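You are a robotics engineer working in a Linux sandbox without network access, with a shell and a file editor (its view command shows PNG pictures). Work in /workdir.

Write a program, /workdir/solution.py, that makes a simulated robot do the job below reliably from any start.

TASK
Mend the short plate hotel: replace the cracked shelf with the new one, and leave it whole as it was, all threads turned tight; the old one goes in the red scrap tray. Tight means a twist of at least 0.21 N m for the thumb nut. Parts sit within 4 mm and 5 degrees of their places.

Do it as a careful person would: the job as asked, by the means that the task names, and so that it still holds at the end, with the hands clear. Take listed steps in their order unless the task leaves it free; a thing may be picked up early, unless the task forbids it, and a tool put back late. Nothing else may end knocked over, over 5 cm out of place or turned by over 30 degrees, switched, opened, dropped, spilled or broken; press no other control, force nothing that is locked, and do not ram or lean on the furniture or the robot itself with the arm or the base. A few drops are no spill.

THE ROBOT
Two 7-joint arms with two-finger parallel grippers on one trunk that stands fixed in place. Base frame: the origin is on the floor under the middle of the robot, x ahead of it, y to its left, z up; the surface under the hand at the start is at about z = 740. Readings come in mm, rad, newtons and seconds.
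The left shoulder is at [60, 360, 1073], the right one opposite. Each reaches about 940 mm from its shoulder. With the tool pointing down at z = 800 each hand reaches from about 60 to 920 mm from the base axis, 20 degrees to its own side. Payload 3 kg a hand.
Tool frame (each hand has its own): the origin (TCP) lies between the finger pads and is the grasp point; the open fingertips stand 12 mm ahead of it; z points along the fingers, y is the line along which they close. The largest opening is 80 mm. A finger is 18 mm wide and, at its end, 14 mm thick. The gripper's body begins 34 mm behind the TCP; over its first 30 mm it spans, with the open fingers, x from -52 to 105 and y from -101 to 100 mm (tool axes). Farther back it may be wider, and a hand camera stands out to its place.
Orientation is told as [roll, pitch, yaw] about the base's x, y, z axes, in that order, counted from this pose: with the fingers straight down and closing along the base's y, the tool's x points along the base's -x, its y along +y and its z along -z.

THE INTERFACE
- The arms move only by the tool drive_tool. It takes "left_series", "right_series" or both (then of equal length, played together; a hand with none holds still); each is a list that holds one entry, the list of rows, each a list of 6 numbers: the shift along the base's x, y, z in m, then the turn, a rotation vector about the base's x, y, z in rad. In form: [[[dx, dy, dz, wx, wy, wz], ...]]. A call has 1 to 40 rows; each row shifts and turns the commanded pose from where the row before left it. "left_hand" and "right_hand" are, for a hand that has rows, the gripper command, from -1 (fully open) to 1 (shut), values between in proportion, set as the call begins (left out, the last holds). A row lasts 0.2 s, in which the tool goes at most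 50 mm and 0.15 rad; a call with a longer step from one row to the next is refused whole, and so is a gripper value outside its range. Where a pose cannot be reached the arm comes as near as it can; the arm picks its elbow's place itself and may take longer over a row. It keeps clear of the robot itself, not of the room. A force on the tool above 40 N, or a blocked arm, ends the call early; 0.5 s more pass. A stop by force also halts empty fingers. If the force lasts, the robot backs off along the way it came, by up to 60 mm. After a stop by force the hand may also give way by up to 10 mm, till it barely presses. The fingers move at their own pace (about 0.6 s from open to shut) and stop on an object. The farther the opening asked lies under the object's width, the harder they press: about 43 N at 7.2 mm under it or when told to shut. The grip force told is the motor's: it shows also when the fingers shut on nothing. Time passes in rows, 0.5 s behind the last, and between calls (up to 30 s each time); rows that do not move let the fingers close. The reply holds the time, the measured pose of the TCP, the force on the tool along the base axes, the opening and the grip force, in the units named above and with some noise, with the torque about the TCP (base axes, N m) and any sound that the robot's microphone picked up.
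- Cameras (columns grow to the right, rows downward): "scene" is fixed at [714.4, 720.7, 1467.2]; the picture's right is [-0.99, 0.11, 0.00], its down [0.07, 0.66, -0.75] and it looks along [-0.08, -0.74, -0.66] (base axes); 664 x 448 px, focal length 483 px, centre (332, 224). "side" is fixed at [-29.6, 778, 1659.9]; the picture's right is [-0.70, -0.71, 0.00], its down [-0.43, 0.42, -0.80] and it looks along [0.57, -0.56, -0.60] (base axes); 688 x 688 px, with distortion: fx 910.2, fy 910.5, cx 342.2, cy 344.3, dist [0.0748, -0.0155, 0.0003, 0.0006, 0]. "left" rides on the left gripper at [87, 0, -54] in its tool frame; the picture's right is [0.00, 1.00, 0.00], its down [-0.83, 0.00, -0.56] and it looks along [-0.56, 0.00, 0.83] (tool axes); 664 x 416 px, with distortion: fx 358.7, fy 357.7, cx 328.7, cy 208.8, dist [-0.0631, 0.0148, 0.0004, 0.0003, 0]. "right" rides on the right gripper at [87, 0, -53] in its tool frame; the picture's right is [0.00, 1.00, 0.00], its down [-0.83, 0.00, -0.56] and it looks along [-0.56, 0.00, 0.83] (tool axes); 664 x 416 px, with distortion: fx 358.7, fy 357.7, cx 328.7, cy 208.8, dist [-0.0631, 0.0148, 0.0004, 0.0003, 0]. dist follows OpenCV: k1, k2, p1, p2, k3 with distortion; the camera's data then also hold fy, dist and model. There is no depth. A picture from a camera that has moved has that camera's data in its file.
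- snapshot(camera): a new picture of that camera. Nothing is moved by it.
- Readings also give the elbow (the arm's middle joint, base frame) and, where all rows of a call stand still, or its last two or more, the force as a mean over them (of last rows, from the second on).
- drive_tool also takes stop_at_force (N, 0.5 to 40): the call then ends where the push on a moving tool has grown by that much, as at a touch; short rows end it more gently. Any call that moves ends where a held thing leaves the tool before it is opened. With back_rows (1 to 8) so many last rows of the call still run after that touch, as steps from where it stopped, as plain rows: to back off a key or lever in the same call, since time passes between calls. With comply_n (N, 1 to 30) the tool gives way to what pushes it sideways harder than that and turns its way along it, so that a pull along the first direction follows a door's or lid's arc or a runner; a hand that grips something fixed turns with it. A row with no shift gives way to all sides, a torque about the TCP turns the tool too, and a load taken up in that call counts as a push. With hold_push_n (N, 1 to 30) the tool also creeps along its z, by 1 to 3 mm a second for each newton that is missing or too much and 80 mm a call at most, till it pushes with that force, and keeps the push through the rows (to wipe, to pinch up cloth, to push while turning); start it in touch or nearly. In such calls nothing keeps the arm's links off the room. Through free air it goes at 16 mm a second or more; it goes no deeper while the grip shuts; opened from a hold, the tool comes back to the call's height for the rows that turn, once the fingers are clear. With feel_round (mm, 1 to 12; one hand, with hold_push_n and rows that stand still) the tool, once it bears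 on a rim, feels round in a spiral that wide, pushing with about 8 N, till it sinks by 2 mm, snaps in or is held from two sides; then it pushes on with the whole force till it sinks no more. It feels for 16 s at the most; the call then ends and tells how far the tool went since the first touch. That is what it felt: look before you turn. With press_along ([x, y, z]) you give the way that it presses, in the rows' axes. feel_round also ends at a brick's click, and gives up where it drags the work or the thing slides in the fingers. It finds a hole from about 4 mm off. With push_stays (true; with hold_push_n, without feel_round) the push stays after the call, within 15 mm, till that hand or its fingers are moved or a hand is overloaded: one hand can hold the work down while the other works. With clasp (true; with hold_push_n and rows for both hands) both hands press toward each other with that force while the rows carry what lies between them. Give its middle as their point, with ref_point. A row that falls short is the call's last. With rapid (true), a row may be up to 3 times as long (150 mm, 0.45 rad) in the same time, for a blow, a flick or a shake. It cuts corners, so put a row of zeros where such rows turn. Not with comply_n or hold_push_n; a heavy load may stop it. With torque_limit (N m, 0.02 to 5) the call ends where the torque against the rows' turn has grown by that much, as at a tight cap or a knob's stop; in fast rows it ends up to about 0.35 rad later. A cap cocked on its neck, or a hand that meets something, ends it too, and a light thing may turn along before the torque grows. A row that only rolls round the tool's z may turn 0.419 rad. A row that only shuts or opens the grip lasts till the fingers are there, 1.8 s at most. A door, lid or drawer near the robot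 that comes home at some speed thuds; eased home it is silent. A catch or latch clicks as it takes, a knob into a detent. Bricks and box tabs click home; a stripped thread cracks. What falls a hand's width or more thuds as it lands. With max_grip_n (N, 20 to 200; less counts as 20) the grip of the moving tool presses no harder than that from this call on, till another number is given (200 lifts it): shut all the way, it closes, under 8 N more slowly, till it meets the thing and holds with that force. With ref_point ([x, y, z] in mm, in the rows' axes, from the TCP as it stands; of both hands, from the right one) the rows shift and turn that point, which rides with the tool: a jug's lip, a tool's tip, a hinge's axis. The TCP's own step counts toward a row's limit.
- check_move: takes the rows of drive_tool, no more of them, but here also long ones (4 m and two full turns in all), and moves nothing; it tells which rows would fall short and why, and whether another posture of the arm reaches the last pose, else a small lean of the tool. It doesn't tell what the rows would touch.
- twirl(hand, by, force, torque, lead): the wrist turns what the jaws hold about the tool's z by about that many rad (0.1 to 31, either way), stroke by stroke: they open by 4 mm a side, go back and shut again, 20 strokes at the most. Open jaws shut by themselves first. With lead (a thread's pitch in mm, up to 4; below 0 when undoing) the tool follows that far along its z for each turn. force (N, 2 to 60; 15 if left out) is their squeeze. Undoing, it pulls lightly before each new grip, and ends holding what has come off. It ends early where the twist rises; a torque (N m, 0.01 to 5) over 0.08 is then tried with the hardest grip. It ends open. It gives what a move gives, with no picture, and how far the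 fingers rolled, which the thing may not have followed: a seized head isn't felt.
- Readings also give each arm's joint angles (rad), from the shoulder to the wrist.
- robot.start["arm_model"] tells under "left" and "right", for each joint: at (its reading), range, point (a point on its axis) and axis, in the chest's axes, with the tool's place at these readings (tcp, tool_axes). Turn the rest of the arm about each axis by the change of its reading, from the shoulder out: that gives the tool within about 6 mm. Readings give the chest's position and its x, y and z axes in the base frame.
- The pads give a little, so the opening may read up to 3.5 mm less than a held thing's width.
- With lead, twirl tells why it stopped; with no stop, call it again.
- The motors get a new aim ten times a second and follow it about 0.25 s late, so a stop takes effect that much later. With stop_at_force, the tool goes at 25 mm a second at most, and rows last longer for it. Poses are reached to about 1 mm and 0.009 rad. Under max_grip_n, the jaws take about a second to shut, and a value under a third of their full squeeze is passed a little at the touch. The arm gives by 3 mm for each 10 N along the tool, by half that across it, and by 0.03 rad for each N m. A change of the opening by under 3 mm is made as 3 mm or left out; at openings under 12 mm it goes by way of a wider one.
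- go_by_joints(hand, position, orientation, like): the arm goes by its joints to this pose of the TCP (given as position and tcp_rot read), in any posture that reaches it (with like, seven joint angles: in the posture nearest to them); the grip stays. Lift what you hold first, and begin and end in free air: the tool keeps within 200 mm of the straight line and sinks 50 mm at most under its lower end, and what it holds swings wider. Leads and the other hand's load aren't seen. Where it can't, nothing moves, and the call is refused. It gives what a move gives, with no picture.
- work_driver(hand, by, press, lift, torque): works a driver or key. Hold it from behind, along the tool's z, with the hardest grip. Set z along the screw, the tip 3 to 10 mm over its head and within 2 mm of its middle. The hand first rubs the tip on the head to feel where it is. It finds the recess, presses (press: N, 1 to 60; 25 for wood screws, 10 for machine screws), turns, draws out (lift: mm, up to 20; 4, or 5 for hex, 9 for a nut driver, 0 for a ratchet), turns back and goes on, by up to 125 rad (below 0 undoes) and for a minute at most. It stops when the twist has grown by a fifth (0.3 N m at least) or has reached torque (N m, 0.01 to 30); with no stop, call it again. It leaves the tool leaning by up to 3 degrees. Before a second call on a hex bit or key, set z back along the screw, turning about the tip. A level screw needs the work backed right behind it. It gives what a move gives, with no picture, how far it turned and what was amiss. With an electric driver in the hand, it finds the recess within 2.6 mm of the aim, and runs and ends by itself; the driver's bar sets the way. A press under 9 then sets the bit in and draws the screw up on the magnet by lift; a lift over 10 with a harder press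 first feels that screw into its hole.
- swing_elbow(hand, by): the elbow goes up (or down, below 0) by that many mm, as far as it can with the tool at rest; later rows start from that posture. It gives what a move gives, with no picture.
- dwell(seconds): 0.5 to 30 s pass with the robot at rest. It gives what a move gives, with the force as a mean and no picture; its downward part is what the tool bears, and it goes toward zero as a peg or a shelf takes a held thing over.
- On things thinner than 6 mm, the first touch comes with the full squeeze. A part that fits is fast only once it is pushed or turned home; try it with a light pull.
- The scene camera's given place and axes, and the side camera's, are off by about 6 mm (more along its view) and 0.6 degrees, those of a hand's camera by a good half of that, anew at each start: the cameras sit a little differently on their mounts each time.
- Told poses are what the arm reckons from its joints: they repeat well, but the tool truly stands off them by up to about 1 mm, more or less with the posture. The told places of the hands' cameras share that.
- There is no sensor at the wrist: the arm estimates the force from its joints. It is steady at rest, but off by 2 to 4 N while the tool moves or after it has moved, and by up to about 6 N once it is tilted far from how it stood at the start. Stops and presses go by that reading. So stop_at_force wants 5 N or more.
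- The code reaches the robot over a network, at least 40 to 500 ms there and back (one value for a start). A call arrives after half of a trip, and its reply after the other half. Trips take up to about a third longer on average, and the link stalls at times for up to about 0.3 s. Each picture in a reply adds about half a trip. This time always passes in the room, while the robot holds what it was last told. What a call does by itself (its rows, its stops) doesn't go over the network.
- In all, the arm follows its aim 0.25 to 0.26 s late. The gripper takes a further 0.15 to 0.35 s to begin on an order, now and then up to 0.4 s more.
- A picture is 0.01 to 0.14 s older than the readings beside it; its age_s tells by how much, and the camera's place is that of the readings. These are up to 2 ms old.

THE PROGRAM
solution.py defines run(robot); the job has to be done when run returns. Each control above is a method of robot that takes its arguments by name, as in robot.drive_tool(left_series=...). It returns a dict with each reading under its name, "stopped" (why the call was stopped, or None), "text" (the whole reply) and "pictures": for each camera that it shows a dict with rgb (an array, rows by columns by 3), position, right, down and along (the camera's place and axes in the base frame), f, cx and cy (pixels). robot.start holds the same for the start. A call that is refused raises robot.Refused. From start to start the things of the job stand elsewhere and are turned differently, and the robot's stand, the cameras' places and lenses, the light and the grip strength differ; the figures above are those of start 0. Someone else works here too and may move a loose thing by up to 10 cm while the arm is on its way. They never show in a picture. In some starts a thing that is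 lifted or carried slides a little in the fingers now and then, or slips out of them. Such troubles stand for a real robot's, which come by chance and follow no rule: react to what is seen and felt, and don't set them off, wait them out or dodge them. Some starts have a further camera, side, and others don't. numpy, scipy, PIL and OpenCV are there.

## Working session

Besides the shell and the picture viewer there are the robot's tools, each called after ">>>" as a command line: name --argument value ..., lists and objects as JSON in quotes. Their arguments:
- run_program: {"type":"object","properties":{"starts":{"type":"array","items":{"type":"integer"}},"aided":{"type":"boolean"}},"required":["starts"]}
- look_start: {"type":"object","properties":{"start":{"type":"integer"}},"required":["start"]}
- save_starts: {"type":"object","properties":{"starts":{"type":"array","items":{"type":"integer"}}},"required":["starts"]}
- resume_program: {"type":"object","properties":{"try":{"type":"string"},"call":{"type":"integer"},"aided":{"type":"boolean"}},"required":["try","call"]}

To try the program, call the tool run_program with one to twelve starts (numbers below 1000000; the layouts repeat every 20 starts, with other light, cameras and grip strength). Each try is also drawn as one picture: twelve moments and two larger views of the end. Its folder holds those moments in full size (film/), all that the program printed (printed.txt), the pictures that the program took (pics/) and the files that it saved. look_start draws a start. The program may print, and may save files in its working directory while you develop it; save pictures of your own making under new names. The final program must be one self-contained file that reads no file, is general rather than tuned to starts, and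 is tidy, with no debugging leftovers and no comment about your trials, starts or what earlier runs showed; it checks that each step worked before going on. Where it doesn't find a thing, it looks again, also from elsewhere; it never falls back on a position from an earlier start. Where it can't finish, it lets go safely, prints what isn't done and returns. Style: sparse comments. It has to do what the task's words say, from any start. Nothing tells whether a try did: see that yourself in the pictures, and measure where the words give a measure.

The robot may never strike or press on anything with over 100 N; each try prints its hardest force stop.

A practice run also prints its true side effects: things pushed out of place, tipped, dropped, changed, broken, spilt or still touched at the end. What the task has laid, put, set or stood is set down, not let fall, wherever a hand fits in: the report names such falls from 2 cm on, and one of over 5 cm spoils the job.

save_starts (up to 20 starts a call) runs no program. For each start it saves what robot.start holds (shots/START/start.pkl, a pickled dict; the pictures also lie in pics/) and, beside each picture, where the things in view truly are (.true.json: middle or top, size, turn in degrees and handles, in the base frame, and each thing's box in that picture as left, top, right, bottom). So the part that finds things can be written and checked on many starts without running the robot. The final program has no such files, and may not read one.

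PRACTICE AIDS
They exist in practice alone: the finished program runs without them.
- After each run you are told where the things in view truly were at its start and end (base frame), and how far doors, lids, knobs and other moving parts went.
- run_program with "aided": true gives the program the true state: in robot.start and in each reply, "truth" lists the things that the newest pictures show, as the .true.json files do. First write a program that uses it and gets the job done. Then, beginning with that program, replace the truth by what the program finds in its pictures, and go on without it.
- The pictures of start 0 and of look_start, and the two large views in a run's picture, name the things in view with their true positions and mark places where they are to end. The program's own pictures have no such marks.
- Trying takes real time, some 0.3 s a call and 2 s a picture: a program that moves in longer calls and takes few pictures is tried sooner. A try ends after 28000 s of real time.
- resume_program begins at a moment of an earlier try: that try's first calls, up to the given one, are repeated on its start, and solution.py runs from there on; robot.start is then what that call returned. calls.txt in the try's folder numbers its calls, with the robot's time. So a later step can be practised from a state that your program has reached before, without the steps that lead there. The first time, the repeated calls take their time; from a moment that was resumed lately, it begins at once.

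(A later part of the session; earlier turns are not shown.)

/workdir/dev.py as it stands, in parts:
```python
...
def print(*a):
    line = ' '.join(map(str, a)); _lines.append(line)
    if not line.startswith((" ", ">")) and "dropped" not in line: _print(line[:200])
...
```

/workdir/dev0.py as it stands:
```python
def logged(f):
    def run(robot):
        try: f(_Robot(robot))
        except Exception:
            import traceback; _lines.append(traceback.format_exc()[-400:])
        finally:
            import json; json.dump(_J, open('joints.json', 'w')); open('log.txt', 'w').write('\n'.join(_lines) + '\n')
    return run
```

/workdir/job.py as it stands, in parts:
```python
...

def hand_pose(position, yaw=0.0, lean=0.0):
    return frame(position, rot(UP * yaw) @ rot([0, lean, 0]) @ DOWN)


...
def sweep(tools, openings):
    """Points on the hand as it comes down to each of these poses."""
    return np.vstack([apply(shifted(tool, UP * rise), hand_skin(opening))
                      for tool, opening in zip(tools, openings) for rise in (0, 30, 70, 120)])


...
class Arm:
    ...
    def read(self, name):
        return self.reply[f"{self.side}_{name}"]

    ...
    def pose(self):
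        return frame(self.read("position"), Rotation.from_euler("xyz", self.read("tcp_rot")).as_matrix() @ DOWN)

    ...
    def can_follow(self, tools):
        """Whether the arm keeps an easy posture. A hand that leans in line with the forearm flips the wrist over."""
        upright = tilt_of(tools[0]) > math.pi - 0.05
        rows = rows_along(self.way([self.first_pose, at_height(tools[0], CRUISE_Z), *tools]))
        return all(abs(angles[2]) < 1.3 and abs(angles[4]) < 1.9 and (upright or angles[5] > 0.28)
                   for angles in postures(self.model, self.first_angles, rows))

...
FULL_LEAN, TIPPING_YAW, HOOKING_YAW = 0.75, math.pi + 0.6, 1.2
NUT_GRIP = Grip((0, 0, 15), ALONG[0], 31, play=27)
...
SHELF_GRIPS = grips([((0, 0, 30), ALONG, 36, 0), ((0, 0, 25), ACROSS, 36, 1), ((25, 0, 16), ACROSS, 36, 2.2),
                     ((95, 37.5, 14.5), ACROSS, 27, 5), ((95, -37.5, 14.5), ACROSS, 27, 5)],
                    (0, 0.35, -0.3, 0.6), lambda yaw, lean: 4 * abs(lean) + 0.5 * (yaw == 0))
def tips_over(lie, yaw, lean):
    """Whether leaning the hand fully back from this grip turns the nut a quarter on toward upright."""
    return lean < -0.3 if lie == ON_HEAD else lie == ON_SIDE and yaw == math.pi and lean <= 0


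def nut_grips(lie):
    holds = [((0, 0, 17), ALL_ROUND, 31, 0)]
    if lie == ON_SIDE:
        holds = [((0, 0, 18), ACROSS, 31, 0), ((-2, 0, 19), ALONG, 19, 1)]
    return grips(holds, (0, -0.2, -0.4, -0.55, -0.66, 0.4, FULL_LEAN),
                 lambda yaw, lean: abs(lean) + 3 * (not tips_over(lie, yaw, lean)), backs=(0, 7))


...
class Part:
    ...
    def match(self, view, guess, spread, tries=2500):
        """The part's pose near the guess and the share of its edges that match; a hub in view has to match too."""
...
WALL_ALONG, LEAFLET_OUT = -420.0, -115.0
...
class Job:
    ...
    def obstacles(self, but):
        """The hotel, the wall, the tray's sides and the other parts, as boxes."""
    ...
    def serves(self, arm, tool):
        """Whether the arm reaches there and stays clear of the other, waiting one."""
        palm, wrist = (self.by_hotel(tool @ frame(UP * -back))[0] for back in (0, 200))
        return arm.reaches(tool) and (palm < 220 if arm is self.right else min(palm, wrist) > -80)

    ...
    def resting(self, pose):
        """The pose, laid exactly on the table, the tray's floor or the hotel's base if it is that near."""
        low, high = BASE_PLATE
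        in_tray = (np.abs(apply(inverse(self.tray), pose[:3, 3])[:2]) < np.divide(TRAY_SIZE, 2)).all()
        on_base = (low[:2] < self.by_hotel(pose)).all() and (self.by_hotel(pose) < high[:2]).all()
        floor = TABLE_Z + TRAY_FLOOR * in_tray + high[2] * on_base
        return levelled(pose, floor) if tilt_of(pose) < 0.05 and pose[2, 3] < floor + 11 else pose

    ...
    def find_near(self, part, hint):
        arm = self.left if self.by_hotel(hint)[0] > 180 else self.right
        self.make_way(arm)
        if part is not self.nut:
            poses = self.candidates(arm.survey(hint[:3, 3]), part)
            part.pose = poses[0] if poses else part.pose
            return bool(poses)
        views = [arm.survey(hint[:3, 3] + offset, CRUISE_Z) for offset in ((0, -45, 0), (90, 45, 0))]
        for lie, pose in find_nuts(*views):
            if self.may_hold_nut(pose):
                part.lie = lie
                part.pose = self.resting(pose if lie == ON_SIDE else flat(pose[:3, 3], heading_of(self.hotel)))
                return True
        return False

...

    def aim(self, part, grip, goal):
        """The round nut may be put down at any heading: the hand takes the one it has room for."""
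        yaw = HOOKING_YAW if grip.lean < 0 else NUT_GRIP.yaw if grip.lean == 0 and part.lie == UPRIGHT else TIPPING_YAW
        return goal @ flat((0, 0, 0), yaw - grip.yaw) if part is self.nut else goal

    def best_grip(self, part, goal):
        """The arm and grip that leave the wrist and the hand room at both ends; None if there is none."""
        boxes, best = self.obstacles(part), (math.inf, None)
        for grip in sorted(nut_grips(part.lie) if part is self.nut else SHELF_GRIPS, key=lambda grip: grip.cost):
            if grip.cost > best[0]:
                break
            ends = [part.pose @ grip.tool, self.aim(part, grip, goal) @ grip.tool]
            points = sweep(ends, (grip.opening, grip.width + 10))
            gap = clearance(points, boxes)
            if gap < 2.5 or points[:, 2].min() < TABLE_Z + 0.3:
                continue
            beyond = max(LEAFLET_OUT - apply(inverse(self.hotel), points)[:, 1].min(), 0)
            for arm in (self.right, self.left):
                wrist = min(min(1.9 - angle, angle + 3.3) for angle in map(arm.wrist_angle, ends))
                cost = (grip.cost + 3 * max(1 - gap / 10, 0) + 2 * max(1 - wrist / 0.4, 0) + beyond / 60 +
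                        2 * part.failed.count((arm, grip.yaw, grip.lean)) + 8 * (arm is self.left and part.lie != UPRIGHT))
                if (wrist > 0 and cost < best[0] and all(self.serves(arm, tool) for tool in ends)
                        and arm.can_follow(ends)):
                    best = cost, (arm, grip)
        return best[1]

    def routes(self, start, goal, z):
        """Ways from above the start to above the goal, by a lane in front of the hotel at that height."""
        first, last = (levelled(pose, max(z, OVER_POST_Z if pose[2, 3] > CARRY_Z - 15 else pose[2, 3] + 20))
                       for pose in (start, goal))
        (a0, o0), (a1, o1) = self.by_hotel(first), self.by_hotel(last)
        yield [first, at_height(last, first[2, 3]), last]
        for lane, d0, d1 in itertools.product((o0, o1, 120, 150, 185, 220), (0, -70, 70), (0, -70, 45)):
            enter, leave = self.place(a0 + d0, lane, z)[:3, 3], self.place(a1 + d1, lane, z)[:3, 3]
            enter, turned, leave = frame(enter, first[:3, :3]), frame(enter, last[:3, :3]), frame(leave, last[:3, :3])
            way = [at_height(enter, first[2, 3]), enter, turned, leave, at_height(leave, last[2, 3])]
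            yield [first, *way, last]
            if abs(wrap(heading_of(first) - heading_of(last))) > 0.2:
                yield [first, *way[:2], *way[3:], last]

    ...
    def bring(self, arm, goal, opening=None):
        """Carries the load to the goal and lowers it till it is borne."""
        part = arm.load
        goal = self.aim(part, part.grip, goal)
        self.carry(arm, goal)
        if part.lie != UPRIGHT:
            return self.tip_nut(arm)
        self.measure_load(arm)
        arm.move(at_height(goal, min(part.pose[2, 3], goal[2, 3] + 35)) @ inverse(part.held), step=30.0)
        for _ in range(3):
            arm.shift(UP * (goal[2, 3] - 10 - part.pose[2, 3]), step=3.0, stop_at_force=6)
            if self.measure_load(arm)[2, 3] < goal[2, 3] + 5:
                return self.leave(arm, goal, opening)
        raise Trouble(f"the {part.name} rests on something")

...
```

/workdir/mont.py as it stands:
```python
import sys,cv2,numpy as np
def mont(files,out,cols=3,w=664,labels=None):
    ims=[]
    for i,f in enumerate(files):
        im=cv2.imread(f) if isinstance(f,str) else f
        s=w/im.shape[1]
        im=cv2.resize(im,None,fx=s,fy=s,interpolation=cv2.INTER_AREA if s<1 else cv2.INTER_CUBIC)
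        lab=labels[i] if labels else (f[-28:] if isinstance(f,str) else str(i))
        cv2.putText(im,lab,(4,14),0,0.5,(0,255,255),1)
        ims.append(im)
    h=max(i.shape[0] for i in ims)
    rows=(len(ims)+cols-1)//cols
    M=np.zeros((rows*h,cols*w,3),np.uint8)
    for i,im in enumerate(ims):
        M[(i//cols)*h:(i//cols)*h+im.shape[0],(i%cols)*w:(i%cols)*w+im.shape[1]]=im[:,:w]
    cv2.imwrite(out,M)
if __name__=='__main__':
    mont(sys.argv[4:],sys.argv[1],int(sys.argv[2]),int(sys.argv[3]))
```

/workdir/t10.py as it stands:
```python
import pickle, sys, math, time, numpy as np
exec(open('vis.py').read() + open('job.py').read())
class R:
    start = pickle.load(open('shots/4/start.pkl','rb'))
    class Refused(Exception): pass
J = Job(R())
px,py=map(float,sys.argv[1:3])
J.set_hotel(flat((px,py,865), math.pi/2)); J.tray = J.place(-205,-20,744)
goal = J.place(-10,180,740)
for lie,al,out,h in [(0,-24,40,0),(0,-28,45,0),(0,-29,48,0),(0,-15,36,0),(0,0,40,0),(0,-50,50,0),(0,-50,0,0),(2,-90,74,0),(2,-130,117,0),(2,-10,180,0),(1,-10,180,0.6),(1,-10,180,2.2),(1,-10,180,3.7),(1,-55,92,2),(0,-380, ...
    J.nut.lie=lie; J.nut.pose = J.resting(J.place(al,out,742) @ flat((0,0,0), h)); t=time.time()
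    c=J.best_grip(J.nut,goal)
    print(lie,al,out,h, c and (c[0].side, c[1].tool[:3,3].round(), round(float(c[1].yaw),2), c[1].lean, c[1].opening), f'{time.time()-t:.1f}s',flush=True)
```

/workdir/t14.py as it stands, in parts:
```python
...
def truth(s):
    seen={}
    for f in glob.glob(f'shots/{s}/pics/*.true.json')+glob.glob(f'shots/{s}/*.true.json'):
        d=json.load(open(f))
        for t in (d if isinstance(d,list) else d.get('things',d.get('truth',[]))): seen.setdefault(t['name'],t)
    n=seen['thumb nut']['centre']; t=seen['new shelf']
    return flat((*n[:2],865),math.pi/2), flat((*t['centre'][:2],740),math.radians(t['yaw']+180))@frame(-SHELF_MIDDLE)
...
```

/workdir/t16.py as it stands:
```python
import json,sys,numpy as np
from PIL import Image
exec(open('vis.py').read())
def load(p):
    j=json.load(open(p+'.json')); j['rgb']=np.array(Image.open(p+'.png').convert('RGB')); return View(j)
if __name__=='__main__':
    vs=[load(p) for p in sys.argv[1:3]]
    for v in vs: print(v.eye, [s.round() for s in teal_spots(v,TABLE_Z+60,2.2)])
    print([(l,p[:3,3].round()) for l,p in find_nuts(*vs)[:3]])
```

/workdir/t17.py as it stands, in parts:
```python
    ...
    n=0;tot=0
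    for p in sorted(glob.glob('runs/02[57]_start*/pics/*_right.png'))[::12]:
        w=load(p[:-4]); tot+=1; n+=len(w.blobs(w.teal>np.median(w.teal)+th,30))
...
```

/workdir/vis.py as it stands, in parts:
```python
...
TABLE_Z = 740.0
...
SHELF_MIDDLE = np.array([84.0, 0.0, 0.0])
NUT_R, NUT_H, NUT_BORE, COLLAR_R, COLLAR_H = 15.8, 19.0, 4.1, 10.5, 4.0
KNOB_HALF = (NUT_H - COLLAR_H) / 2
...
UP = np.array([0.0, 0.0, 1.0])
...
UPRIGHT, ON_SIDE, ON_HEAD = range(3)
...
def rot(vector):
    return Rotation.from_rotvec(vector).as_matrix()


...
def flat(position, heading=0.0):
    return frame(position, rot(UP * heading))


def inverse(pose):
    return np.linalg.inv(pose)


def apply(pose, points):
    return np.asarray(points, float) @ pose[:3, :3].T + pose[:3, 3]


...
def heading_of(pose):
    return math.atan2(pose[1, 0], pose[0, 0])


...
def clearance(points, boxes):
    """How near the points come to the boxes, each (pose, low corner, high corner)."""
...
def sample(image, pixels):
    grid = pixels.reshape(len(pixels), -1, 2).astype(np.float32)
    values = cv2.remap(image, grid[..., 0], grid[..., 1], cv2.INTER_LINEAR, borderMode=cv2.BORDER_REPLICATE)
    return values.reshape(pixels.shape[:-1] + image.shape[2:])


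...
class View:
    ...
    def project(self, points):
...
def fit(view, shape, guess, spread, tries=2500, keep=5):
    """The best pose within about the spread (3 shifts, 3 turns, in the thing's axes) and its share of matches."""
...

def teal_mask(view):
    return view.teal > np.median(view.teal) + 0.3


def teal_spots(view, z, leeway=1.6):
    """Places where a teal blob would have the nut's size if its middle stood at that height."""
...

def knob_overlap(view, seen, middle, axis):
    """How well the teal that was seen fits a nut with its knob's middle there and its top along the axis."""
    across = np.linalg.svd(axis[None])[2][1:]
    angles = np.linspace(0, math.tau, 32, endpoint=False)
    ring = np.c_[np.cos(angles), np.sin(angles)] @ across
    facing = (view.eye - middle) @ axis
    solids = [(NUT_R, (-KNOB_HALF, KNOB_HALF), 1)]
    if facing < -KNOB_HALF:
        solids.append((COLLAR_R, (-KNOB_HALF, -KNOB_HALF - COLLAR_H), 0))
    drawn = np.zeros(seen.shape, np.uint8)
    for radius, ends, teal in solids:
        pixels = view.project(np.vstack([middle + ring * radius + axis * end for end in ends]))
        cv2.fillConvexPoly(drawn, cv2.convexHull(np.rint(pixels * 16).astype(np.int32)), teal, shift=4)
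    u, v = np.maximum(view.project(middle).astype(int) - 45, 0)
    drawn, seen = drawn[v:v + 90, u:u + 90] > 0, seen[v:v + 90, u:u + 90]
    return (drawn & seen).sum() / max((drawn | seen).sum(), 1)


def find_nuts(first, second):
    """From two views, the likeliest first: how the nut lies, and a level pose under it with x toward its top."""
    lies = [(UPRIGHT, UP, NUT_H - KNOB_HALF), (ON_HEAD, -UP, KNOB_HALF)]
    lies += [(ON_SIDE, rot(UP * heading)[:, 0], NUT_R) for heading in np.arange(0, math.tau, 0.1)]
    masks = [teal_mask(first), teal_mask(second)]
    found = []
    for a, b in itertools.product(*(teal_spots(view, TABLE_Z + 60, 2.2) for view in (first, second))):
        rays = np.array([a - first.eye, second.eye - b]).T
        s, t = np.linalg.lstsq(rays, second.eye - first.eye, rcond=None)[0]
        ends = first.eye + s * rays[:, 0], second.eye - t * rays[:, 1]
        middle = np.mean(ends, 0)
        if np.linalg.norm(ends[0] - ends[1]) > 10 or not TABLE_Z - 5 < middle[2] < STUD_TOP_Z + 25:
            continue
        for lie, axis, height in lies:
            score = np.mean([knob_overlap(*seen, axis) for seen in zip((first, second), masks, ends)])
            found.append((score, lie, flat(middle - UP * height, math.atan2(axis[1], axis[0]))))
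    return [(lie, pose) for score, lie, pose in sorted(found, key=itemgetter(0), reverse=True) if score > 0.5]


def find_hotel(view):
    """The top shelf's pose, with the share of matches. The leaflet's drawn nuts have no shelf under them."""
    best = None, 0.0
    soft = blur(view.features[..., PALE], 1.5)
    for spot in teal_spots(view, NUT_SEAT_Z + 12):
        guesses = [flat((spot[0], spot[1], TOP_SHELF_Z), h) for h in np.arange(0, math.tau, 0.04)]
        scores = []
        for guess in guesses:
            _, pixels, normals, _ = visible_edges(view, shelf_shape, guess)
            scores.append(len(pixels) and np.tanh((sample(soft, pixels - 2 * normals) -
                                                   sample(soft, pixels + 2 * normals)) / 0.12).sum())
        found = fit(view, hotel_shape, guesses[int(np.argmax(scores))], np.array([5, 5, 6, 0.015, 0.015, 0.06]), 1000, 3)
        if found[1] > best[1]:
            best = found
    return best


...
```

```bash
cd /workdir; python3 - <<'P'
s=open('vis.py').read()
s=s.replace("""def teal_mask(view):
    return view.teal > np.median(view.teal) + 0.3
""","""def teal_mask(view):
    \"\"\"Glare washes the colour out, so a pale patch is cut at half its own strength.\"\"\"
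    excess = view.teal - np.median(view.teal)
    return excess > np.clip(cv2.dilate(excess, np.ones((15, 15))) / 2, 0.14, 0.3)
""")
s=s.replace("""    lies += [(ON_SIDE, rot(UP * heading)[:, 0], NUT_R) for heading in np.arange(0, math.tau, 0.1)]
""","""    lies += [(ON_SIDE, rot(UP * heading) @ (math.cos(rise), 0, math.sin(rise)), NUT_R)
             for heading in np.arange(0, math.tau, 0.1) for rise in (0, 0.73)]
""")
open('vis.py','w').write(s)
s=open('job.py').read()
s=s.replace("(0, -0.2, -0.4, -0.55, -0.66, 0.4, FULL_LEAN)","(0, -0.2, -0.4, -0.6, 0.4, FULL_LEAN)").replace("backs=(0, 7)","backs=(0, 8.5)")
s=s.replace("return lean < -0.3 if lie == ON_HEAD else lie == ON_SIDE and yaw == math.pi and lean <= 0","return lean < -0.3 if lie == ON_HEAD else lie == ON_SIDE and yaw == math.pi and lean < 0")
s=s.replace("""                part.lie = lie
                part.pose = self.resting(pose if lie == ON_SIDE else flat(pose[:3, 3], heading_of(self.hotel)))
""","""                part.lie, part.pose = lie, self.resting(pose)
""")
s=s.replace('''    def aim(self, part, grip, goal):
        """The round nut may be put down at any heading: the hand takes the one it has room for."""
        yaw = HOOKING_YAW if grip.lean < 0 else NUT_GRIP.yaw if grip.lean == 0 and part.lie == UPRIGHT else TIPPING_YAW
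        return goal @ flat((0, 0, 0), yaw - grip.yaw) if part is self.nut else goal
''','''    def aim(self, arm, part, grip, goal):
        """The round nut may be put down at any heading: the hand takes the one it has room for."""
        if part is not self.nut:
            return goal
        if arm is self.left:
            return flat(goal[:3, 3], heading_of(part.pose))
        yaw = HOOKING_YAW if grip.lean < 0 else NUT_GRIP.yaw if grip.lean == 0 and part.lie == UPRIGHT else TIPPING_YAW
        return goal @ flat((0, 0, 0), yaw - grip.yaw)
''')
a=s.index("    def best_grip(self"); b=s.index("    def routes(self")
s=s[:a]+'''    def best_grip(self, part, goal):
        """The arm and grip that leave the wrist and the hand room at both ends; None if there is none."""
        boxes, best = self.obstacles(part), (math.inf, None)
        choices = sorted(nut_grips(part.lie) if part is self.nut else SHELF_GRIPS, key=lambda grip: grip.cost)
        for grip, arm in itertools.product(choices, (self.right, self.left)):
            ends = [part.pose @ grip.tool, self.aim(arm, part, grip, goal) @ grip.tool]
            wrist = min(min(1.9 - angle, angle + 3.3) for angle in map(arm.wrist_angle, ends))
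            cost = (grip.cost + 2 * max(1 - wrist / 0.4, 0) + 2 * part.failed.count((arm, grip.yaw, grip.lean)) +
                    8 * (arm is self.left and part is self.nut))
            if wrist < 0 or cost > best[0] or not all(self.serves(arm, tool) for tool in ends):
                continue
            points = sweep(ends, (grip.opening, grip.width + 10))
            gap = clearance(points, boxes)
            beyond = max(LEAFLET_OUT - apply(inverse(self.hotel), points)[:, 1].min(), 0)
            cost += 3 * max(1 - gap / 10, 0) + beyond / 60
            if gap > 2.5 and points[:, 2].min() > TABLE_Z + 0.3 and cost < best[0] and arm.can_follow(ends):
                best = cost, (arm, grip)
        return best[1]

'''+s[b:]
s=s.replace("goal = self.aim(part, part.grip, goal)","goal = self.aim(arm, part, part.grip, goal)")
open('job.py','w').write(s)
P
python3 t10.py 575 -205 > /tmp/a.txt & python3 t10.py 725 -105 > /tmp/b.txt; wait; paste /tmp/a.txt /tmp/b.txt | sed 's/array//g' | cut -c1-170;  python3 t16.py runs/032_start4/pics/188_right runs/032_start4/pics/190_right
```

```text
0 -24 40 0 ('left', ([-1.,  5., 24.]), 4.97, -0.6, 53) 8.5s	0 -24 40 0 ('left', ([-1.,  5., 24.]), 4.97, -0.6, 53) 7.3s
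0 -28 45 0 ('left', ([-1.,  5., 24.]), 4.97, -0.6, 53) 8.5s	0 -28 45 0 ('left', ([-1.,  5., 24.]), 4.97, -0.6, 53) 7.4s
0 -29 48 0 ('right', ([-3.,  1., 25.]), 6.02, -0.4, 53) 7.2s	0 -29 48 0 ('right', ([-3.,  1., 25.]), 6.02, -0.4, 53) 6.5s
0 -15 36 0 None 8.5s	0 -15 36 0 None 7.5s
0 0 40 0 None 8.7s	0 0 40 0 None 7.9s
0 -50 50 0 ('right', ([-3.,  0., 25.]), 3.14, 0.4, 53) 7.0s	0 -50 50 0 ('right', ([-2.,  0., 25.]), 0.0, -0.2, 53) 5.6s
0 -50 0 0 None 7.7s	0 -50 0 0 None 5.4s
2 -90 74 0 ('right', ([ 0.,  0., 17.]), 4.71, 0, 53) 2.6s	2 -90 74 0 ('right', ([ 0.,  0., 17.]), 1.57, 0, 53) 2.4s
2 -130 117 0 ('right', ([ 0.,  0., 17.]), 5.76, -0.4, 53) 0.8s	2 -130 117 0 ('right', ([ 0.,  0., 17.]), 6.02, -0.4, 53) 0.9s
2 -10 180 0 ('right', ([ 0.,  0., 17.]), 0.26, -0.4, 53) 0.3s	2 -10 180 0 ('right', ([ 0.,  0., 17.]), 1.57, -0.4, 53) 0.4s
1 -10 180 0.6 ('right', ([ 0.,  0., 18.]), 3.14, 0, 53) 0.1s	1 -10 180 0.6 ('right', ([ 0.,  0., 18.]), 3.14, 0, 53) 0.1s
1 -10 180 2.2 ('right', ([ 0.,  0., 18.]), 3.14, 0, 53) 0.1s	1 -10 180 2.2 ('right', ([ 0.,  0., 18.]), 3.14, 0, 53) 0.1s
1 -10 180 3.7 ('right', ([ 0.,  0., 18.]), 3.14, -0.4, 53) 0.1s	1 -10 180 3.7 ('right', ([ 0.,  0., 18.]), 3.14, -0.2, 53) 0.0s
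1 -55 92 2 ('right', ([ 0.,  0., 18.]), 3.14, 0, 53) 0.3s	1 -55 92 2 ('right', ([ 0.,  0., 18.]), 3.14, 0, 53) 0.3s
0 -380 150 0 None 5.0s	0 -380 150 0 None 5.0s
0 100 80 0 ('left', ([ 0.,  3., 25.]), 4.71, -0.4, 53) 9.1s	0 100 80 0 ('left', ([-1.,  5., 24.]), 4.97, -0.6, 53) 8.5s
0 100 70 0 None 9.4s	0 100 70 0 None 9.1s
0 100 -70 0 None 8.4s	0 100 -70 0 None 3.5s
0 -400 150 0 None 4.4s	0 -400 150 0 None 5.0s
0 -105 30 0 None 4.7s	0 -105 30 0 None 4.7s
1 -105 0 0 ('right', ([ 0.,  0., 18.]), 0.0, 0, 41) 0.3s	1 -105 0 0 ('right', ([ 0.,  0., 18.]), 0.0, 0, 41) 0.4s
0 -60 -50 0 ('right', ([ 0.,  0., 17.]), 0.0, -0.4, 53) 2.5s	0 -60 -50 0 ('right', ([ 0.,  0., 17.]), 0.0, -0.2, 53) 2.2s
[ 351.9 -163.5 1060.1] [array([ 350., -175.,  800.])]
[ 302.2  -74.  1028.6] [array([ 342., -159.,  800.])]
[(2, array([ 350., -177.,  744.]))]
```

```bash
cd /workdir; sed -i 's/yaw == math.pi and lean < 0/yaw == math.pi and lean <= 0/' job.py; cat vis.py job.py dev.py dev0.py exp4.py > solution.py; python3 -c "import solution"
```

```text
(no output)
```

>>> run_program --starts '[0,2,3,4]' --aided true

```text
start 0: the program ran to its end; ended at 867 s after 426 calls; force stops 0; side effects: none; picture: runs/033_start0/film.png
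truly, at the start (base frame, mm): shelf middle [675.0, -21.0, 777.0], turned -90.0 degrees; shelf middle [675.0, -21.0, 812.0], turned -90.0 degrees; new shelf middle [735.0, 245.0, 757.0], turned 100.0 degrees; shelf middle [675.0, -21.0, 882.0], turned -90.0 degrees; thumb nut middle [675.0, -105.0, 910.0], turned -90.0 degrees; cracked shelf middle [675.0, -21.0, 847.0], turned -90.0 degrees; scrap top [695.0, -310.0, 744.0], turned -90.0 degrees; blue well insert middle [640.0, 420.0, 753.0], turned -90.0 degrees; green well insert middle [715.0, 420.0, 753.0], turned -90.0 degrees
truly, at the end (base frame, mm): shelf middle [675.0, -21.0, 777.0], turned -90.0 degrees; shelf middle [675.0, -21.0, 811.0], turned -90.0 degrees; new shelf middle [735.0, 245.0, 757.0], turned 100.0 degrees; shelf middle [675.0, -21.0, 881.0], turned -90.0 degrees; thumb nut middle [479.0, -96.0, 749.0], turned -178.0 degrees; cracked shelf middle [675.0, -21.0, 846.0], turned -90.0 degrees; scrap top [695.0, -310.0, 744.0], turned -90.0 degrees; blue well insert middle [640.0, 420.0, 753.0], turned -90.0 degrees; green well insert middle [640.0, 492.0, 753.0], turned -90.0 degrees; yellow well insert middle [640.0, 565.0, 753.0], turned -90.0 degrees; green well insert middle [715.0, 420.0, 753.0], turned -90.0 degrees; blue well insert middle [715.0, 492.0, 753.0], turned -90.0 degrees; yellow well insert middle [715.0, 565.0, 753.0], turned -90.0 degrees; red scrap tray middle [695.0, -310.0, 755.0], turned -90.0 degrees; deep lid middle [825.0, 495.0, 764.0], turned -88.0 degrees
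DROP 0 [-23.3  37.2] 186
FOUND 0 [-22.4  38.2] 10
DROP 1 [-40.9  65.4] 186
FOUND 1 [-39.   67.3] 0
Trying to recover: the fingers didn't close on the thumb nut.
FOUND 1 [ 70.1 141.8] 0
Trying to recover: the thumb nut won't stand upright.
FOUND 1 [  6.9 186.7] 0
Trying to recover: the thumb nut won't stand upright.
FAILED

start 2: the program ran to its end; ended at 890 s after 462 calls; force stops 0; side effects: none; picture: runs/033_start2/film.png
truly, at the start (base frame, mm): shelf middle [625.0, -21.0, 777.0], turned -90.0 degrees; shelf middle [625.0, -21.0, 812.0], turned -90.0 degrees; new shelf middle [613.0, 220.0, 757.0], turned 82.0 degrees; shelf middle [625.0, -21.0, 882.0], turned -90.0 degrees; thumb nut middle [625.0, -105.0, 910.0], turned -90.0 degrees; cracked shelf middle [625.0, -21.0, 847.0], turned -90.0 degrees; scrap top [645.0, -310.0, 744.0], turned -90.0 degrees; red scrap tray middle [645.0, -310.0, 755.0], turned -90.0 degrees
truly, at the end (base frame, mm): shelf middle [625.0, -21.0, 777.0], turned -90.0 degrees; shelf middle [625.0, -21.0, 811.0], turned -90.0 degrees; new shelf middle [613.0, 220.0, 757.0], turned 82.0 degrees; shelf middle [625.0, -21.0, 881.0], turned -90.0 degrees; thumb nut middle [445.0, -113.0, 749.0], turned -39.0 degrees; cracked shelf middle [625.0, -21.0, 846.0], turned -90.0 degrees; scrap top [645.0, -310.0, 744.0], turned -90.0 degrees; blue well insert middle [590.0, 420.0, 753.0], turned -90.0 degrees; green well insert middle [590.0, 492.0, 753.0], turned -90.0 degrees; yellow well insert middle [590.0, 565.0, 753.0], turned -90.0 degrees; green well insert middle [665.0, 420.0, 753.0], turned -90.0 degrees; blue well insert middle [665.0, 492.0, 753.0], turned -90.0 degrees; yellow well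 insert middle [665.0, 565.0, 753.0], turned -90.0 degrees; red scrap tray middle [645.0, -310.0, 755.0], turned -90.0 degrees; deep lid middle [775.0, 495.0, 764.0], turned -88.0 degrees
DROP 0 [-32.3  51.7] 186
FOUND 2 [-32.7 143.4] 0
Trying to recover: the thumb nut won't stand upright.
FOUND 1 [-11. 181.] 0
Trying to recover: the thumb nut won't stand upright.
FOUND 1 [-11.3 181.6] 0
Trying to recover: the thumb nut won't stand upright.
FAILED

start 3: the program ran to its end; ended at 486 s after 192 calls; force stops 0; side effects: none; picture: runs/033_start3/film.png
truly, at the start (base frame, mm): shelf middle [575.0, -121.0, 777.0], turned -90.0 degrees; shelf middle [575.0, -121.0, 812.0], turned -90.0 degrees; new shelf middle [530.0, 154.0, 757.0], turned 100.0 degrees; shelf middle [575.0, -121.0, 882.0], turned -90.0 degrees; thumb nut middle [575.0, -205.0, 910.0], turned -90.0 degrees; cracked shelf middle [575.0, -121.0, 847.0], turned -90.0 degrees; scrap top [595.0, -410.0, 744.0], turned -90.0 degrees; red scrap tray middle [595.0, -410.0, 755.0], turned -90.0 degrees
truly, at the end (base frame, mm): shelf middle [575.0, -121.0, 777.0], turned -90.0 degrees; shelf middle [575.0, -121.0, 811.0], turned -90.0 degrees; new shelf middle [530.0, 154.0, 757.0], turned 100.0 degrees; shelf middle [575.0, -121.0, 881.0], turned -90.0 degrees; thumb nut middle [459.0, -162.0, 749.0], turned 70.0 degrees; cracked shelf middle [575.0, -121.0, 846.0], turned -90.0 degrees; scrap top [595.0, -410.0, 744.0], turned -90.0 degrees; blue well insert middle [540.0, 320.0, 753.0], turned -90.0 degrees; green well insert middle [540.0, 392.0, 753.0], turned -90.0 degrees; red scrap tray middle [595.0, -410.0, 755.0], turned -90.0 degrees; green well insert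 middle [615.0, 320.0, 753.0], turned -90.0 degrees; blue well insert middle [615.0, 392.0, 753.0], turned -90.0 degrees; yellow well insert middle [615.0, 465.0, 753.0], turned -90.0 degrees; deep lid middle [725.0, 395.0, 764.0], turned -88.0 degrees
DROP 0 [-30.9  49.5] 186
FOUND 2 [-80.7 179.3] 0
Trying to recover: the fingers didn't close on the thumb nut.
FOUND 1 [ 48.7 115.9] 0
Trying to recover: the fingers didn't close on the thumb nut.
FOUND 1 [ 45.6 116.1] 0
Trying to recover: the fingers didn't close on the thumb nut.
FAILED

start 4: the program ran to its end; ended at 672 s after 300 calls; force stops 0; side effects: none; picture: runs/033_start4/film.png
truly, at the start (base frame, mm): shelf middle [575.0, -21.0, 777.0], turned -90.0 degrees; shelf middle [575.0, -21.0, 812.0], turned -90.0 degrees; new shelf middle [483.0, 268.0, 757.0], turned -144.0 degrees; shelf middle [575.0, -21.0, 882.0], turned -90.0 degrees; thumb nut middle [575.0, -105.0, 910.0], turned -90.0 degrees; cracked shelf middle [575.0, -21.0, 847.0], turned -90.0 degrees; scrap top [595.0, -310.0, 744.0], turned -90.0 degrees; red scrap tray middle [595.0, -310.0, 755.0], turned -90.0 degrees; blue well insert middle [540.0, 420.0, 753.0], turned -90.0 degrees; green well insert middle [615.0, 420.0, 753.0], turned -90.0 degrees
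truly, at the end (base frame, mm): shelf middle [575.0, -21.0, 777.0], turned -90.0 degrees; shelf middle [575.0, -21.0, 811.0], turned -90.0 degrees; new shelf middle [483.0, 268.0, 757.0], turned -144.0 degrees; shelf middle [575.0, -21.0, 881.0], turned -90.0 degrees; thumb nut middle [392.0, -114.0, 749.0], turned 43.0 degrees; cracked shelf middle [575.0, -21.0, 846.0], turned -90.0 degrees; scrap top [595.0, -310.0, 744.0], turned -90.0 degrees; green well insert middle [540.0, 492.0, 753.0], turned -90.0 degrees; blue well insert middle [540.0, 420.0, 753.0], turned -90.0 degrees; yellow well insert middle [540.0, 565.0, 753.0], turned -90.0 degrees; blue well insert middle [615.0, 492.0, 753.0], turned -90.0 degrees; green well insert middle [615.0, 420.0, 753.0], turned -90.0 degrees; yellow well insert middle [615.0, 565.0, 753.0], turned -90.0 degrees; red scrap tray middle [595.0, -310.0, 755.0], turned -90.0 degrees; deep lid middle [725.0, 495.0, 764.0], turned -88.0 degrees
DROP 0 [-30.6  48.9] 186
FOUND 1 [-44.6 157.4] 0
Trying to recover: the thumb nut slipped out of the fingers.
FOUND 1 [  6.9 186.9] 0
Trying to recover: the thumb nut slipped out of the fingers.
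FOUND 1 [ -9.8 178.3] 0
Trying to recover: the thumb nut won't stand upright.
FAILED
```

```bash
cd /workdir; ls runs/033_start2/pics | head -8; ls runs/033_start2; grep -E "  T |find_near" runs/033_start2/log.txt | sed -n 1,200p | grep -E "nut|find_near" | cut -c1-90 | head -40
```

```text
000_left.json
000_left.png
000_right.json
000_right.png
000_scene.json
000_scene.png
000_side.json
000_side.png
calls.txt
film
film.png
joints.json
log.txt
pics
printed.txt
solution.py
      T thumb nut [625.0, -105.0, 910.0] -90.0 0
      T thumb nut [513.0, -400.0, 771.0] 88.0 1
      T thumb nut [512.0, -400.0, 750.0] 89.0 1
      T thumb nut [512.0, -400.0, 749.0] 89.0 0
      T thumb nut [482.0, -137.0, 749.0] 92.0 180
  = find_near False lie 0 [ 571.9 -137.3  926.6] h90.0 t1.4
  = find_near True lie 2 [ 481.6 -137.5  740. ] h-180.0 t0.0
      T thumb nut [482.0, -137.0, 750.0] 92.0 180
      T thumb nut [439.0, -118.0, 756.0] 35.0 90
  = find_near True lie 1 [ 438.2 -117.5  740. ] h120.3 t0.0
      T thumb nut [453.0, -121.0, 749.0] 106.0 0
  = find_near True lie 1 [ 453.8 -121.2  740. ] h91.7 t0.0
      T thumb nut [454.0, -120.0, 750.0] 107.0 0
      T thumb nut [445.0, -114.0, 749.0] -41.0 0
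  = find_near True lie 1 [ 445.1 -114.1  740. ] h97.4 t0.0
      T thumb nut [445.0, -114.0, 750.0] -40.0 0
  = find_near True lie 1 [ 445.4 -115.   740. ] h85.9 t0.0
      T thumb nut [446.0, -114.0, 750.0] 166.0 0
      T thumb nut [444.0, -115.0, 749.0] 24.0 0
  = find_near True lie 1 [ 444.8 -115.7  740. ] h91.7 t0.0
  = find_near True lie 1 [ 444.  -115.8  740. ] h91.7 t0.0
      T thumb nut [444.0, -115.0, 750.0] 24.0 0
  = find_near True lie 1 [ 444.9 -115.9  740. ] h91.7 t0.0
      T thumb nut [447.0, -114.0, 749.0] 90.0 0
  = find_near True lie 1 [ 447.1 -114.9  740. ] h97.4 t0.0
      T thumb nut [447.0, -114.0, 750.0] 89.0 0
  = find_near True lie 1 [ 443.7 -115.2  740. ] h91.7 t0.0
      T thumb nut [446.0, -113.0, 749.0] 149.0 0
  = find_near True lie 1 [ 446.  -113.5  740. ] h85.9 t0.0
      T thumb nut [446.0, -113.0, 750.0] 150.0 0
  = find_near True lie 1 [ 443.5 -116.3  740. ] h91.7 t0.0
  = find_near True lie 1 [ 443.4 -116.1  740. ] h97.4 t0.0
      T thumb nut [446.0, -115.0, 749.0] -145.0 0
  = find_near True lie 1 [ 446.7 -115.1  740. ] h97.4 t0.0
      T thumb nut [447.0, -115.0, 750.0] -145.0 0
  = find_near True lie 1 [ 445.1 -116.   740. ] h97.4 t0.0
      T thumb nut [447.0, -112.0, 749.0] -92.0 0
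  = find_near True lie 1 [ 446.6 -112.6  740. ] h97.4 t0.0
      T thumb nut [447.0, -112.0, 750.0] -92.0 0
  = find_near True lie 1 [ 446.2 -115.1  740. ] h97.4 t0.0
```

```bash
cd /workdir; cat > t18.py <<'P'
exec(open('t16.py').read().replace("__name__=='__main__'","False"))
import glob,re,pickle,os
def pairs(d):
    ps=[(int(os.path.basename(p)[:3]),p[:-4]) for p in sorted(glob.glob(d+'/pics/*_right.png')+glob.glob(d+'/pics/*_left.png'))]
    cams={p:json.load(open(p+'.json')) for _,p in ps}
    tcp=lambda p:(lambda j:np.array(j['position'])+0)(cams[p])
    out=[];k=0
    while k<len(ps)-1:
        (i,a),(j,b)=ps[k],ps[k+1]
        if i>0 and a[-4:]==b[-4:] and j-i<=5 and all(1015<cams[p]['position'][2]<1080 for p in (a,b)) and 40<tcp(b)[1]-tcp(a)[1]<100 and i>30: out.append((a,b)); k+=2
        else: k+=1
    T=None;truth=[]
    for l in open(d+'/log.txt'):
        m=re.match(r' +T thumb nut \[(.*)\] (\S+) (\S+)',l)
        if m: T=(eval(m[1]),float(m[3]))
        if '= find_near' in l: truth.append((T,'True' in l))
    return out,truth
if __name__=='__main__':
    data=[]
    for d in sorted(glob.glob('runs/03[123]_start*')):
        o,t=pairs(d); print(d,len(o),len(t))
        if len(o)==len(t): data+=[(a,b,T) for (a,b),(T,ok) in zip(o,t) if ok]
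    pickle.dump(data,open('v/pairs.pkl','wb')); print(len(data), sorted(set(x[2][1] for x in data)))
P
python3 t18.py
```

```text
runs/031_start0 7 7
runs/031_start2 8 8
runs/031_start3 11 11
runs/031_start4 9 9
runs/032_start0 6 6
runs/032_start2 8 8
runs/032_start3 13 13
runs/032_start4 26 26
runs/033_start0 15 15
runs/033_start2 19 19
runs/033_start3 8 8
runs/033_start4 12 12
107 [0.0, 11.0, 13.0, 38.0, 39.0, 48.0, 90.0, 105.0, 180.0]
```

```bash
cd /workdir; cat > t19.py <<'P'
exec(open('t16.py').read().replace("__name__=='__main__'","False"))
import pickle
data=pickle.load(open('v/pairs.pkl','rb'))
def overlap(view, seen, middle, axis, half, collar, bore):
    across = np.linalg.svd(axis[None])[2][1:]
    angles = np.linspace(0, math.tau, 32, endpoint=False)
    ring = np.c_[np.cos(angles), np.sin(angles)] @ across
    facing = (view.eye - middle) @ axis
    solids = [(NUT_R, (-half, half), 1)]
    if facing < -half: solids.append((COLLAR_R, (-half, -half - collar), 0))
    if facing > half and bore: solids.append((bore, (half,), 0))
    drawn = np.zeros(seen.shape, np.uint8)
    for radius, ends, teal in solids:
        pixels = view.project(np.vstack([middle + ring * radius + axis * end for end in ends]))
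        cv2.fillConvexPoly(drawn, cv2.convexHull(np.rint(pixels * 16).astype(np.int32)), teal, shift=4)
    u, v = np.maximum(view.project(middle).astype(int) - 45, 0)
    drawn, seen = drawn[v:v + 90, u:u + 90] > 0, seen[v:v + 90, u:u + 90]
    return (drawn & seen).sum() / max((drawn | seen).sum(), 1)
seen=set(); ims=[]
for a,b,(c,tilt) in data:
    key=(tuple(np.round(np.array(c)/6)),tilt,a[:15])
    if key in seen: continue
    seen.add(key)
    vs=[load(a),load(b)]; masks=[teal_mask(v) for v in vs]
    sp=[min(teal_spots(v,c[2]+2,2.2),key=lambda s:np.linalg.norm(s-c)) for v in vs]
    out=[]
    for half,collar,bore in ((7.5,4,0),(6.5,6,0),(6.5,6,4.1)):
        sc=lambda ax:np.mean([overlap(v,m,s,ax,half,collar,bore) for v,m,s in zip(vs,masks,sp)])
        H=np.arange(0,math.tau,0.2)
        out.append('%.2f %.2f %.2f %.2f'%(sc(UP),max(sc(rot(UP*h)@(math.cos(.73),0,math.sin(.73))) for h in H),max(sc(rot(UP*h)[:,0]) for h in H),sc(-UP)))
    print(a[5:15],'%4d'%tilt,' | '.join(out))
    if tilt in (0,48,90) and sum(1 for i in ims if i[1]==tilt)<(6 if tilt==0 else 2):
        u,v=vs[0].project(np.array(c)).astype(int); cr=lambda im:im[max(v-35,0):v+35,max(u-35,0):u+35]
        ims.append((np.vstack([cr(vs[0].rgb)[...,::-1],cr(np.dstack([masks[0]*255]*3).astype(np.uint8))]),tilt))
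import mont; mont.mont([i for i,_ in ims],'v/m.png',10,120,[str(t) for _,t in ims])
P
python3 t19.py | sort -k2,2n | awk '{c[$2]++; if (c[$2]<=9) print}'
```

```text
031_start0    0 0.91 0.91 0.82 0.51 | 0.94 0.93 0.78 0.50 | 0.88 0.88 0.74 0.50
031_start0    0 0.95 0.92 0.81 0.55 | 0.95 0.93 0.76 0.52 | 0.90 0.88 0.73 0.52
031_start2    0 0.88 0.90 0.81 0.47 | 0.91 0.92 0.78 0.46 | 0.85 0.87 0.74 0.46
031_start2    0 0.95 0.93 0.83 0.55 | 0.96 0.94 0.78 0.53 | 0.90 0.88 0.75 0.53
031_start3    0 0.91 0.89 0.67 0.50 | 0.92 0.92 0.61 0.50 | 0.89 0.87 0.60 0.50
031_start3    0 0.95 0.92 0.80 0.56 | 0.94 0.92 0.75 0.52 | 0.88 0.87 0.72 0.52
031_start3    0 0.95 0.93 0.80 0.56 | 0.94 0.92 0.75 0.52 | 0.88 0.87 0.72 0.52
031_start4    0 0.88 0.89 0.75 0.47 | 0.90 0.91 0.71 0.47 | 0.86 0.86 0.68 0.47
031_start4    0 0.95 0.93 0.83 0.54 | 0.95 0.94 0.79 0.52 | 0.89 0.88 0.76 0.52
031_start0   11 0.88 0.89 0.78 0.50 | 0.91 0.91 0.73 0.49 | 0.88 0.87 0.70 0.49
032_start0   13 0.92 0.91 0.81 0.52 | 0.93 0.93 0.78 0.51 | 0.89 0.88 0.75 0.51
031_start2   38 0.86 0.89 0.81 0.46 | 0.88 0.90 0.78 0.45 | 0.82 0.85 0.75 0.45
031_start4   39 0.88 0.90 0.81 0.48 | 0.90 0.92 0.77 0.48 | 0.84 0.88 0.74 0.48
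032_start2   48 0.78 0.87 0.78 0.36 | 0.79 0.91 0.76 0.35 | 0.73 0.86 0.73 0.35
032_start2   48 0.88 0.91 0.83 0.47 | 0.90 0.93 0.79 0.46 | 0.84 0.87 0.76 0.46
033_start3   48 0.91 0.92 0.68 0.46 | 0.92 0.95 0.63 0.47 | 0.85 0.90 0.62 0.47
031_start2   90 0.56 0.68 0.79 0.21 | 0.58 0.71 0.85 0.22 | 0.51 0.67 0.82 0.22
031_start3   90 0.57 0.62 0.80 0.22 | 0.58 0.65 0.85 0.22 | 0.51 0.62 0.83 0.22
031_start4   90 0.57 0.66 0.83 0.23 | 0.59 0.70 0.89 0.22 | 0.52 0.65 0.87 0.22
032_start2   90 0.48 0.56 0.71 0.17 | 0.49 0.61 0.72 0.16 | 0.42 0.56 0.72 0.16
032_start3   90 0.58 0.62 0.81 0.23 | 0.58 0.67 0.86 0.22 | 0.51 0.63 0.84 0.22
032_start4   90 0.51 0.58 0.76 0.18 | 0.52 0.63 0.77 0.18 | 0.45 0.59 0.78 0.18
032_start4   90 0.69 0.74 0.86 0.31 | 0.71 0.73 0.92 0.31 | 0.65 0.69 0.88 0.31
033_start2   90 0.56 0.67 0.80 0.21 | 0.58 0.72 0.84 0.21 | 0.51 0.68 0.82 0.21
033_start3   90 0.57 0.61 0.79 0.22 | 0.58 0.65 0.85 0.23 | 0.50 0.61 0.83 0.23
032_start3  105 0.54 0.68 0.70 0.24 | 0.56 0.74 0.76 0.25 | 0.49 0.71 0.72 0.25
031_start2  180 0.44 0.43 0.39 0.57 | 0.45 0.44 0.38 0.60 | 0.45 0.46 0.36 0.60
031_start3  180 0.41 0.45 0.34 0.55 | 0.41 0.44 0.34 0.56 | 0.44 0.45 0.32 0.56
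031_start4  180 0.45 0.46 0.40 0.61 | 0.46 0.46 0.37 0.62 | 0.47 0.48 0.36 0.62
032_start3  180 0.45 0.44 0.36 0.65 | 0.45 0.45 0.33 0.67 | 0.45 0.47 0.33 0.67
032_start4  180 0.48 0.48 0.44 0.62 | 0.48 0.48 0.42 0.61 | 0.49 0.51 0.40 0.61
033_start2  180 0.44 0.47 0.44 0.53 | 0.45 0.46 0.44 0.54 | 0.47 0.48 0.41 0.54
033_start3  180 0.41 0.40 0.31 0.63 | 0.41 0.40 0.30 0.64 | 0.43 0.42 0.29 0.64
```

View /workdir/v/m.png

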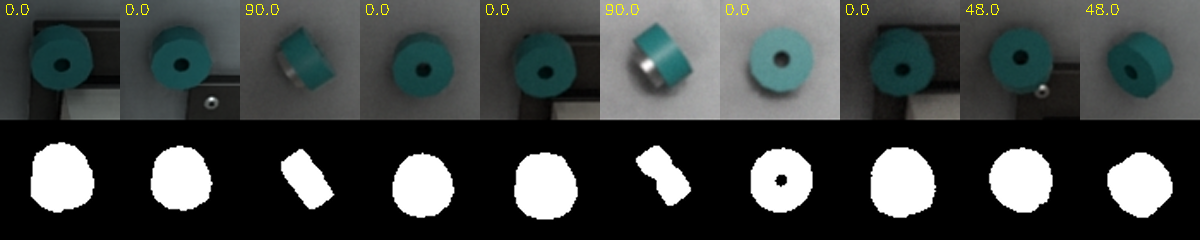

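```bash
cd /workdir; cat > t20.py <<'P'
exec(open('t16.py').read().replace("__name__=='__main__'","False"))
import glob,re,os
# close-up pictures of an upright nut: share of the edge fit by collar height
res={4.0:[],5.0:[],6.0:[]}
for p in sorted(glob.glob('runs/02[57]_start*/pics/*_right.png')):
    j=json.load(open(p[:-4]+'.json'))
    if not 800<j['position'][2]<865 or int(os.path.basename(p)[:3])>60: continue
    v=load(p[:-4]); sp=teal_spots(v,TABLE_Z+12)
    if len(sp)!=1: continue
    for c in res:
        COLLAR_H=c
        pose,sh=fit(v,nut_shape,flat((*sp[0][:2],740)),np.array([5,5,4,.015,.015,.0005]))
        res[c].append((sh,pose[2,3]-740))
for c in res: a=np.array(res[c]); print(c,len(a),a.mean(0).round(3),a.std(0).round(3))
P
python3 t20.py
```

```text
4.0 15 [0.671 0.443] [0.226 6.272]
5.0 15 [0.682 1.197] [0.243 5.844]
6.0 15 [0.632 1.653] [0.209 5.204]
```

```bash
cd /workdir; python3 - <<'P'
s=open('vis.py').read()
s=s.replace("15.8, 19.0, 4.1, 10.5, 4.0","15.8, 19.0, 4.1, 10.5, 5.0")
s=s.replace('''    """How well the teal that was seen fits a nut with its knob's middle there and its top along the axis."""''','''    """How well the teal and the dark bore fit a nut with its knob's middle there and its top along the axis."""''')
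s=s.replace("""    return (drawn & seen).sum() / max((drawn | seen).sum(), 1)
""","""    face = middle + axis * (KNOB_HALF if facing > 0 else -KNOB_HALF - COLLAR_H)
    bore, around = (sample(view.light, view.project(face + ring * radius)) for radius in (2, 8))
    return (drawn & seen).sum() / max((drawn | seen).sum(), 1) + np.clip(np.median(around) - bore.mean(), 0, 0.8) / 8
""")
s=s.replace("knob_overlap","nut_likeness").replace("if score > 0.5]","if score > 0.48]")
open('vis.py','w').write(s)
P
cat > t21.py <<'P'
exec(open('t16.py').read().replace("__name__=='__main__'","False"))
import pickle
src=open('vis.py').read()
a=src.index("def find_nuts"); b=src.index("def find_hotel")
exec(src[a:b].replace("found.append((score, lie,","found.append((score, (lie,round(axis[2],1)),").replace("return [(lie, pose) for","return [(score, lie, pose) for"))
data=pickle.load(open('v/pairs.pkl','rb')); seen=set()
for a,b,(c,tilt) in data:
    key=(tuple(np.round(np.array(c)/4)),tilt,a[:15])
    if key in seen: continue
    seen.add(key)
    r=[x for x in find_nuts(load(a),load(b)) if np.linalg.norm(x[2][:2,3]-c[:2])<20]
    best={}
    for s,l,p in r: best.setdefault(l,s)
    k=list(best.items())
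    print(int(tilt), *(f'{l[0]},{l[1]}:{s:.2f}' for l,s in k[:2]))
P
python3 t21.py | sort -n | tr '\n' '|'
```

```text
0|0 0,1.0:0.93 1,0.7:0.87|0 0,1.0:0.94 1,0.7:0.87|0 0,1.0:0.94 1,0.7:0.88|0 0,1.0:0.95 1,0.7:0.88|0 0,1.0:0.95 1,0.7:0.88|0 0,1.0:0.95 1,0.7:0.89|0 0,1.0:0.96 1,0.7:0.90|0 0,1.0:0.96 1,0.7:0.90|0 0,1.0:0.97 1,0.7:0.90|0 0,1.0:0.97 1,0.7:0.90|0 0,1.0:0.98 1,0.7:0.91|0 0,1.0:0.98 1,0.7:0.91|0 0,1.0:0.98 1,0.7:0.91|0 0,1.0:0.98 1,0.7:0.91|0 0,1.0:0.98 1,0.7:0.91|0 0,1.0:0.98 1,0.7:0.91|0 0,1.0:0.99 1,0.7:0.90|0 0,1.0:0.99 1,0.7:0.91|0 0,1.0:0.99 1,0.7:0.91|0 0,1.0:0.99 1,0.7:0.91|0 0,1.0:0.99 1,0.7:0.92|0 0,1.0:0.99 1,0.7:0.92|0 0,1.0:0.99 1,0.7:0.92|0 0,1.0:0.99 1,0.7:0.92|0 0,1.0:0.99 1,0.7:0.92|0 0,1.0:1.00 1,0.7:0.91|0 0,1.0:1.00 1,0.7:0.92|0 0,1.0:1.00 1,0.7:0.92|0 0,1.0:1.00 1,0.7:0.92|0 0,1.0:1.00 1,0.7:0.92|0 0,1.0:1.01 1,0.7:0.91|0 0,1.0:1.01 1,0.7:0.93|0 0,1.0:1.01 1,0.7:0.93|0 0,1.0:1.02 1,0.7:0.94|0 0,1.0:1.03 1,0.7:0.94|0 0,1.0:1.04 1,0.7:0.94|0 0,1.0:1.05 1,0.7:0.94|0 0,1.0:1.05 1,0.7:0.94|0 0,1.0:1.05 1,0.7:0.94|0 0,1.0:1.05 1,0.7:0.94|0 0,1.0:1.05 1,0.7:0.95|0 0,1.0:1.06 1,0.7:0.94|0 0,1.0:1.06 1,0.7:0.94|0 0,1.0:1.06 1,0.7:0.95|0 0,1.0:1.06 1,0.7:0.95|0 0,1.0:1.06 1,0.7:0.96|0 0,1.0:1.06 1,0.7:0.96|11 0,1.0:0.98 1,0.7:0.93|13 0,1.0:1.03 1,0.7:0.98|38 1,0.7:1.01 0,1.0:0.94|39 1,0.7:1.02 0,1.0:0.95|48 1,0.7:1.02 0,1.0:0.82|48 1,0.7:1.04 0,1.0:0.92|48 1,0.7:1.04 0,1.0:0.92|90 1,0.0:0.74 1,0.7:0.61|90 1,0.0:0.76 1,0.7:0.59|90 1,0.0:0.82 1,0.7:0.61|90 1,0.0:0.82 1,0.7:0.62|90 1,0.0:0.83 1,0.7:0.63|90 1,0.0:0.89 1,0.7:0.72|90 1,0.0:0.89 1,0.7:0.72|90 1,0.0:0.90 1,0.7:0.67|90 1,0.0:0.96 1,0.7:0.74|105 1,0.0:0.70 1,0.7:0.69|180|180 2,-1.0:0.67 1,0.7:0.50|180 2,-1.0:0.68 1,0.7:0.57|180 2,-1.0:0.73 0,1.0:0.55|180 2,-1.0:0.74 0,1.0:0.58|180 2,-1.0:0.75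 0,1.0:0.50|180 2,-1.0:0.75 0,1.0:0.53|180 2,-1.0:0.75 0,1.0:0.54|
```

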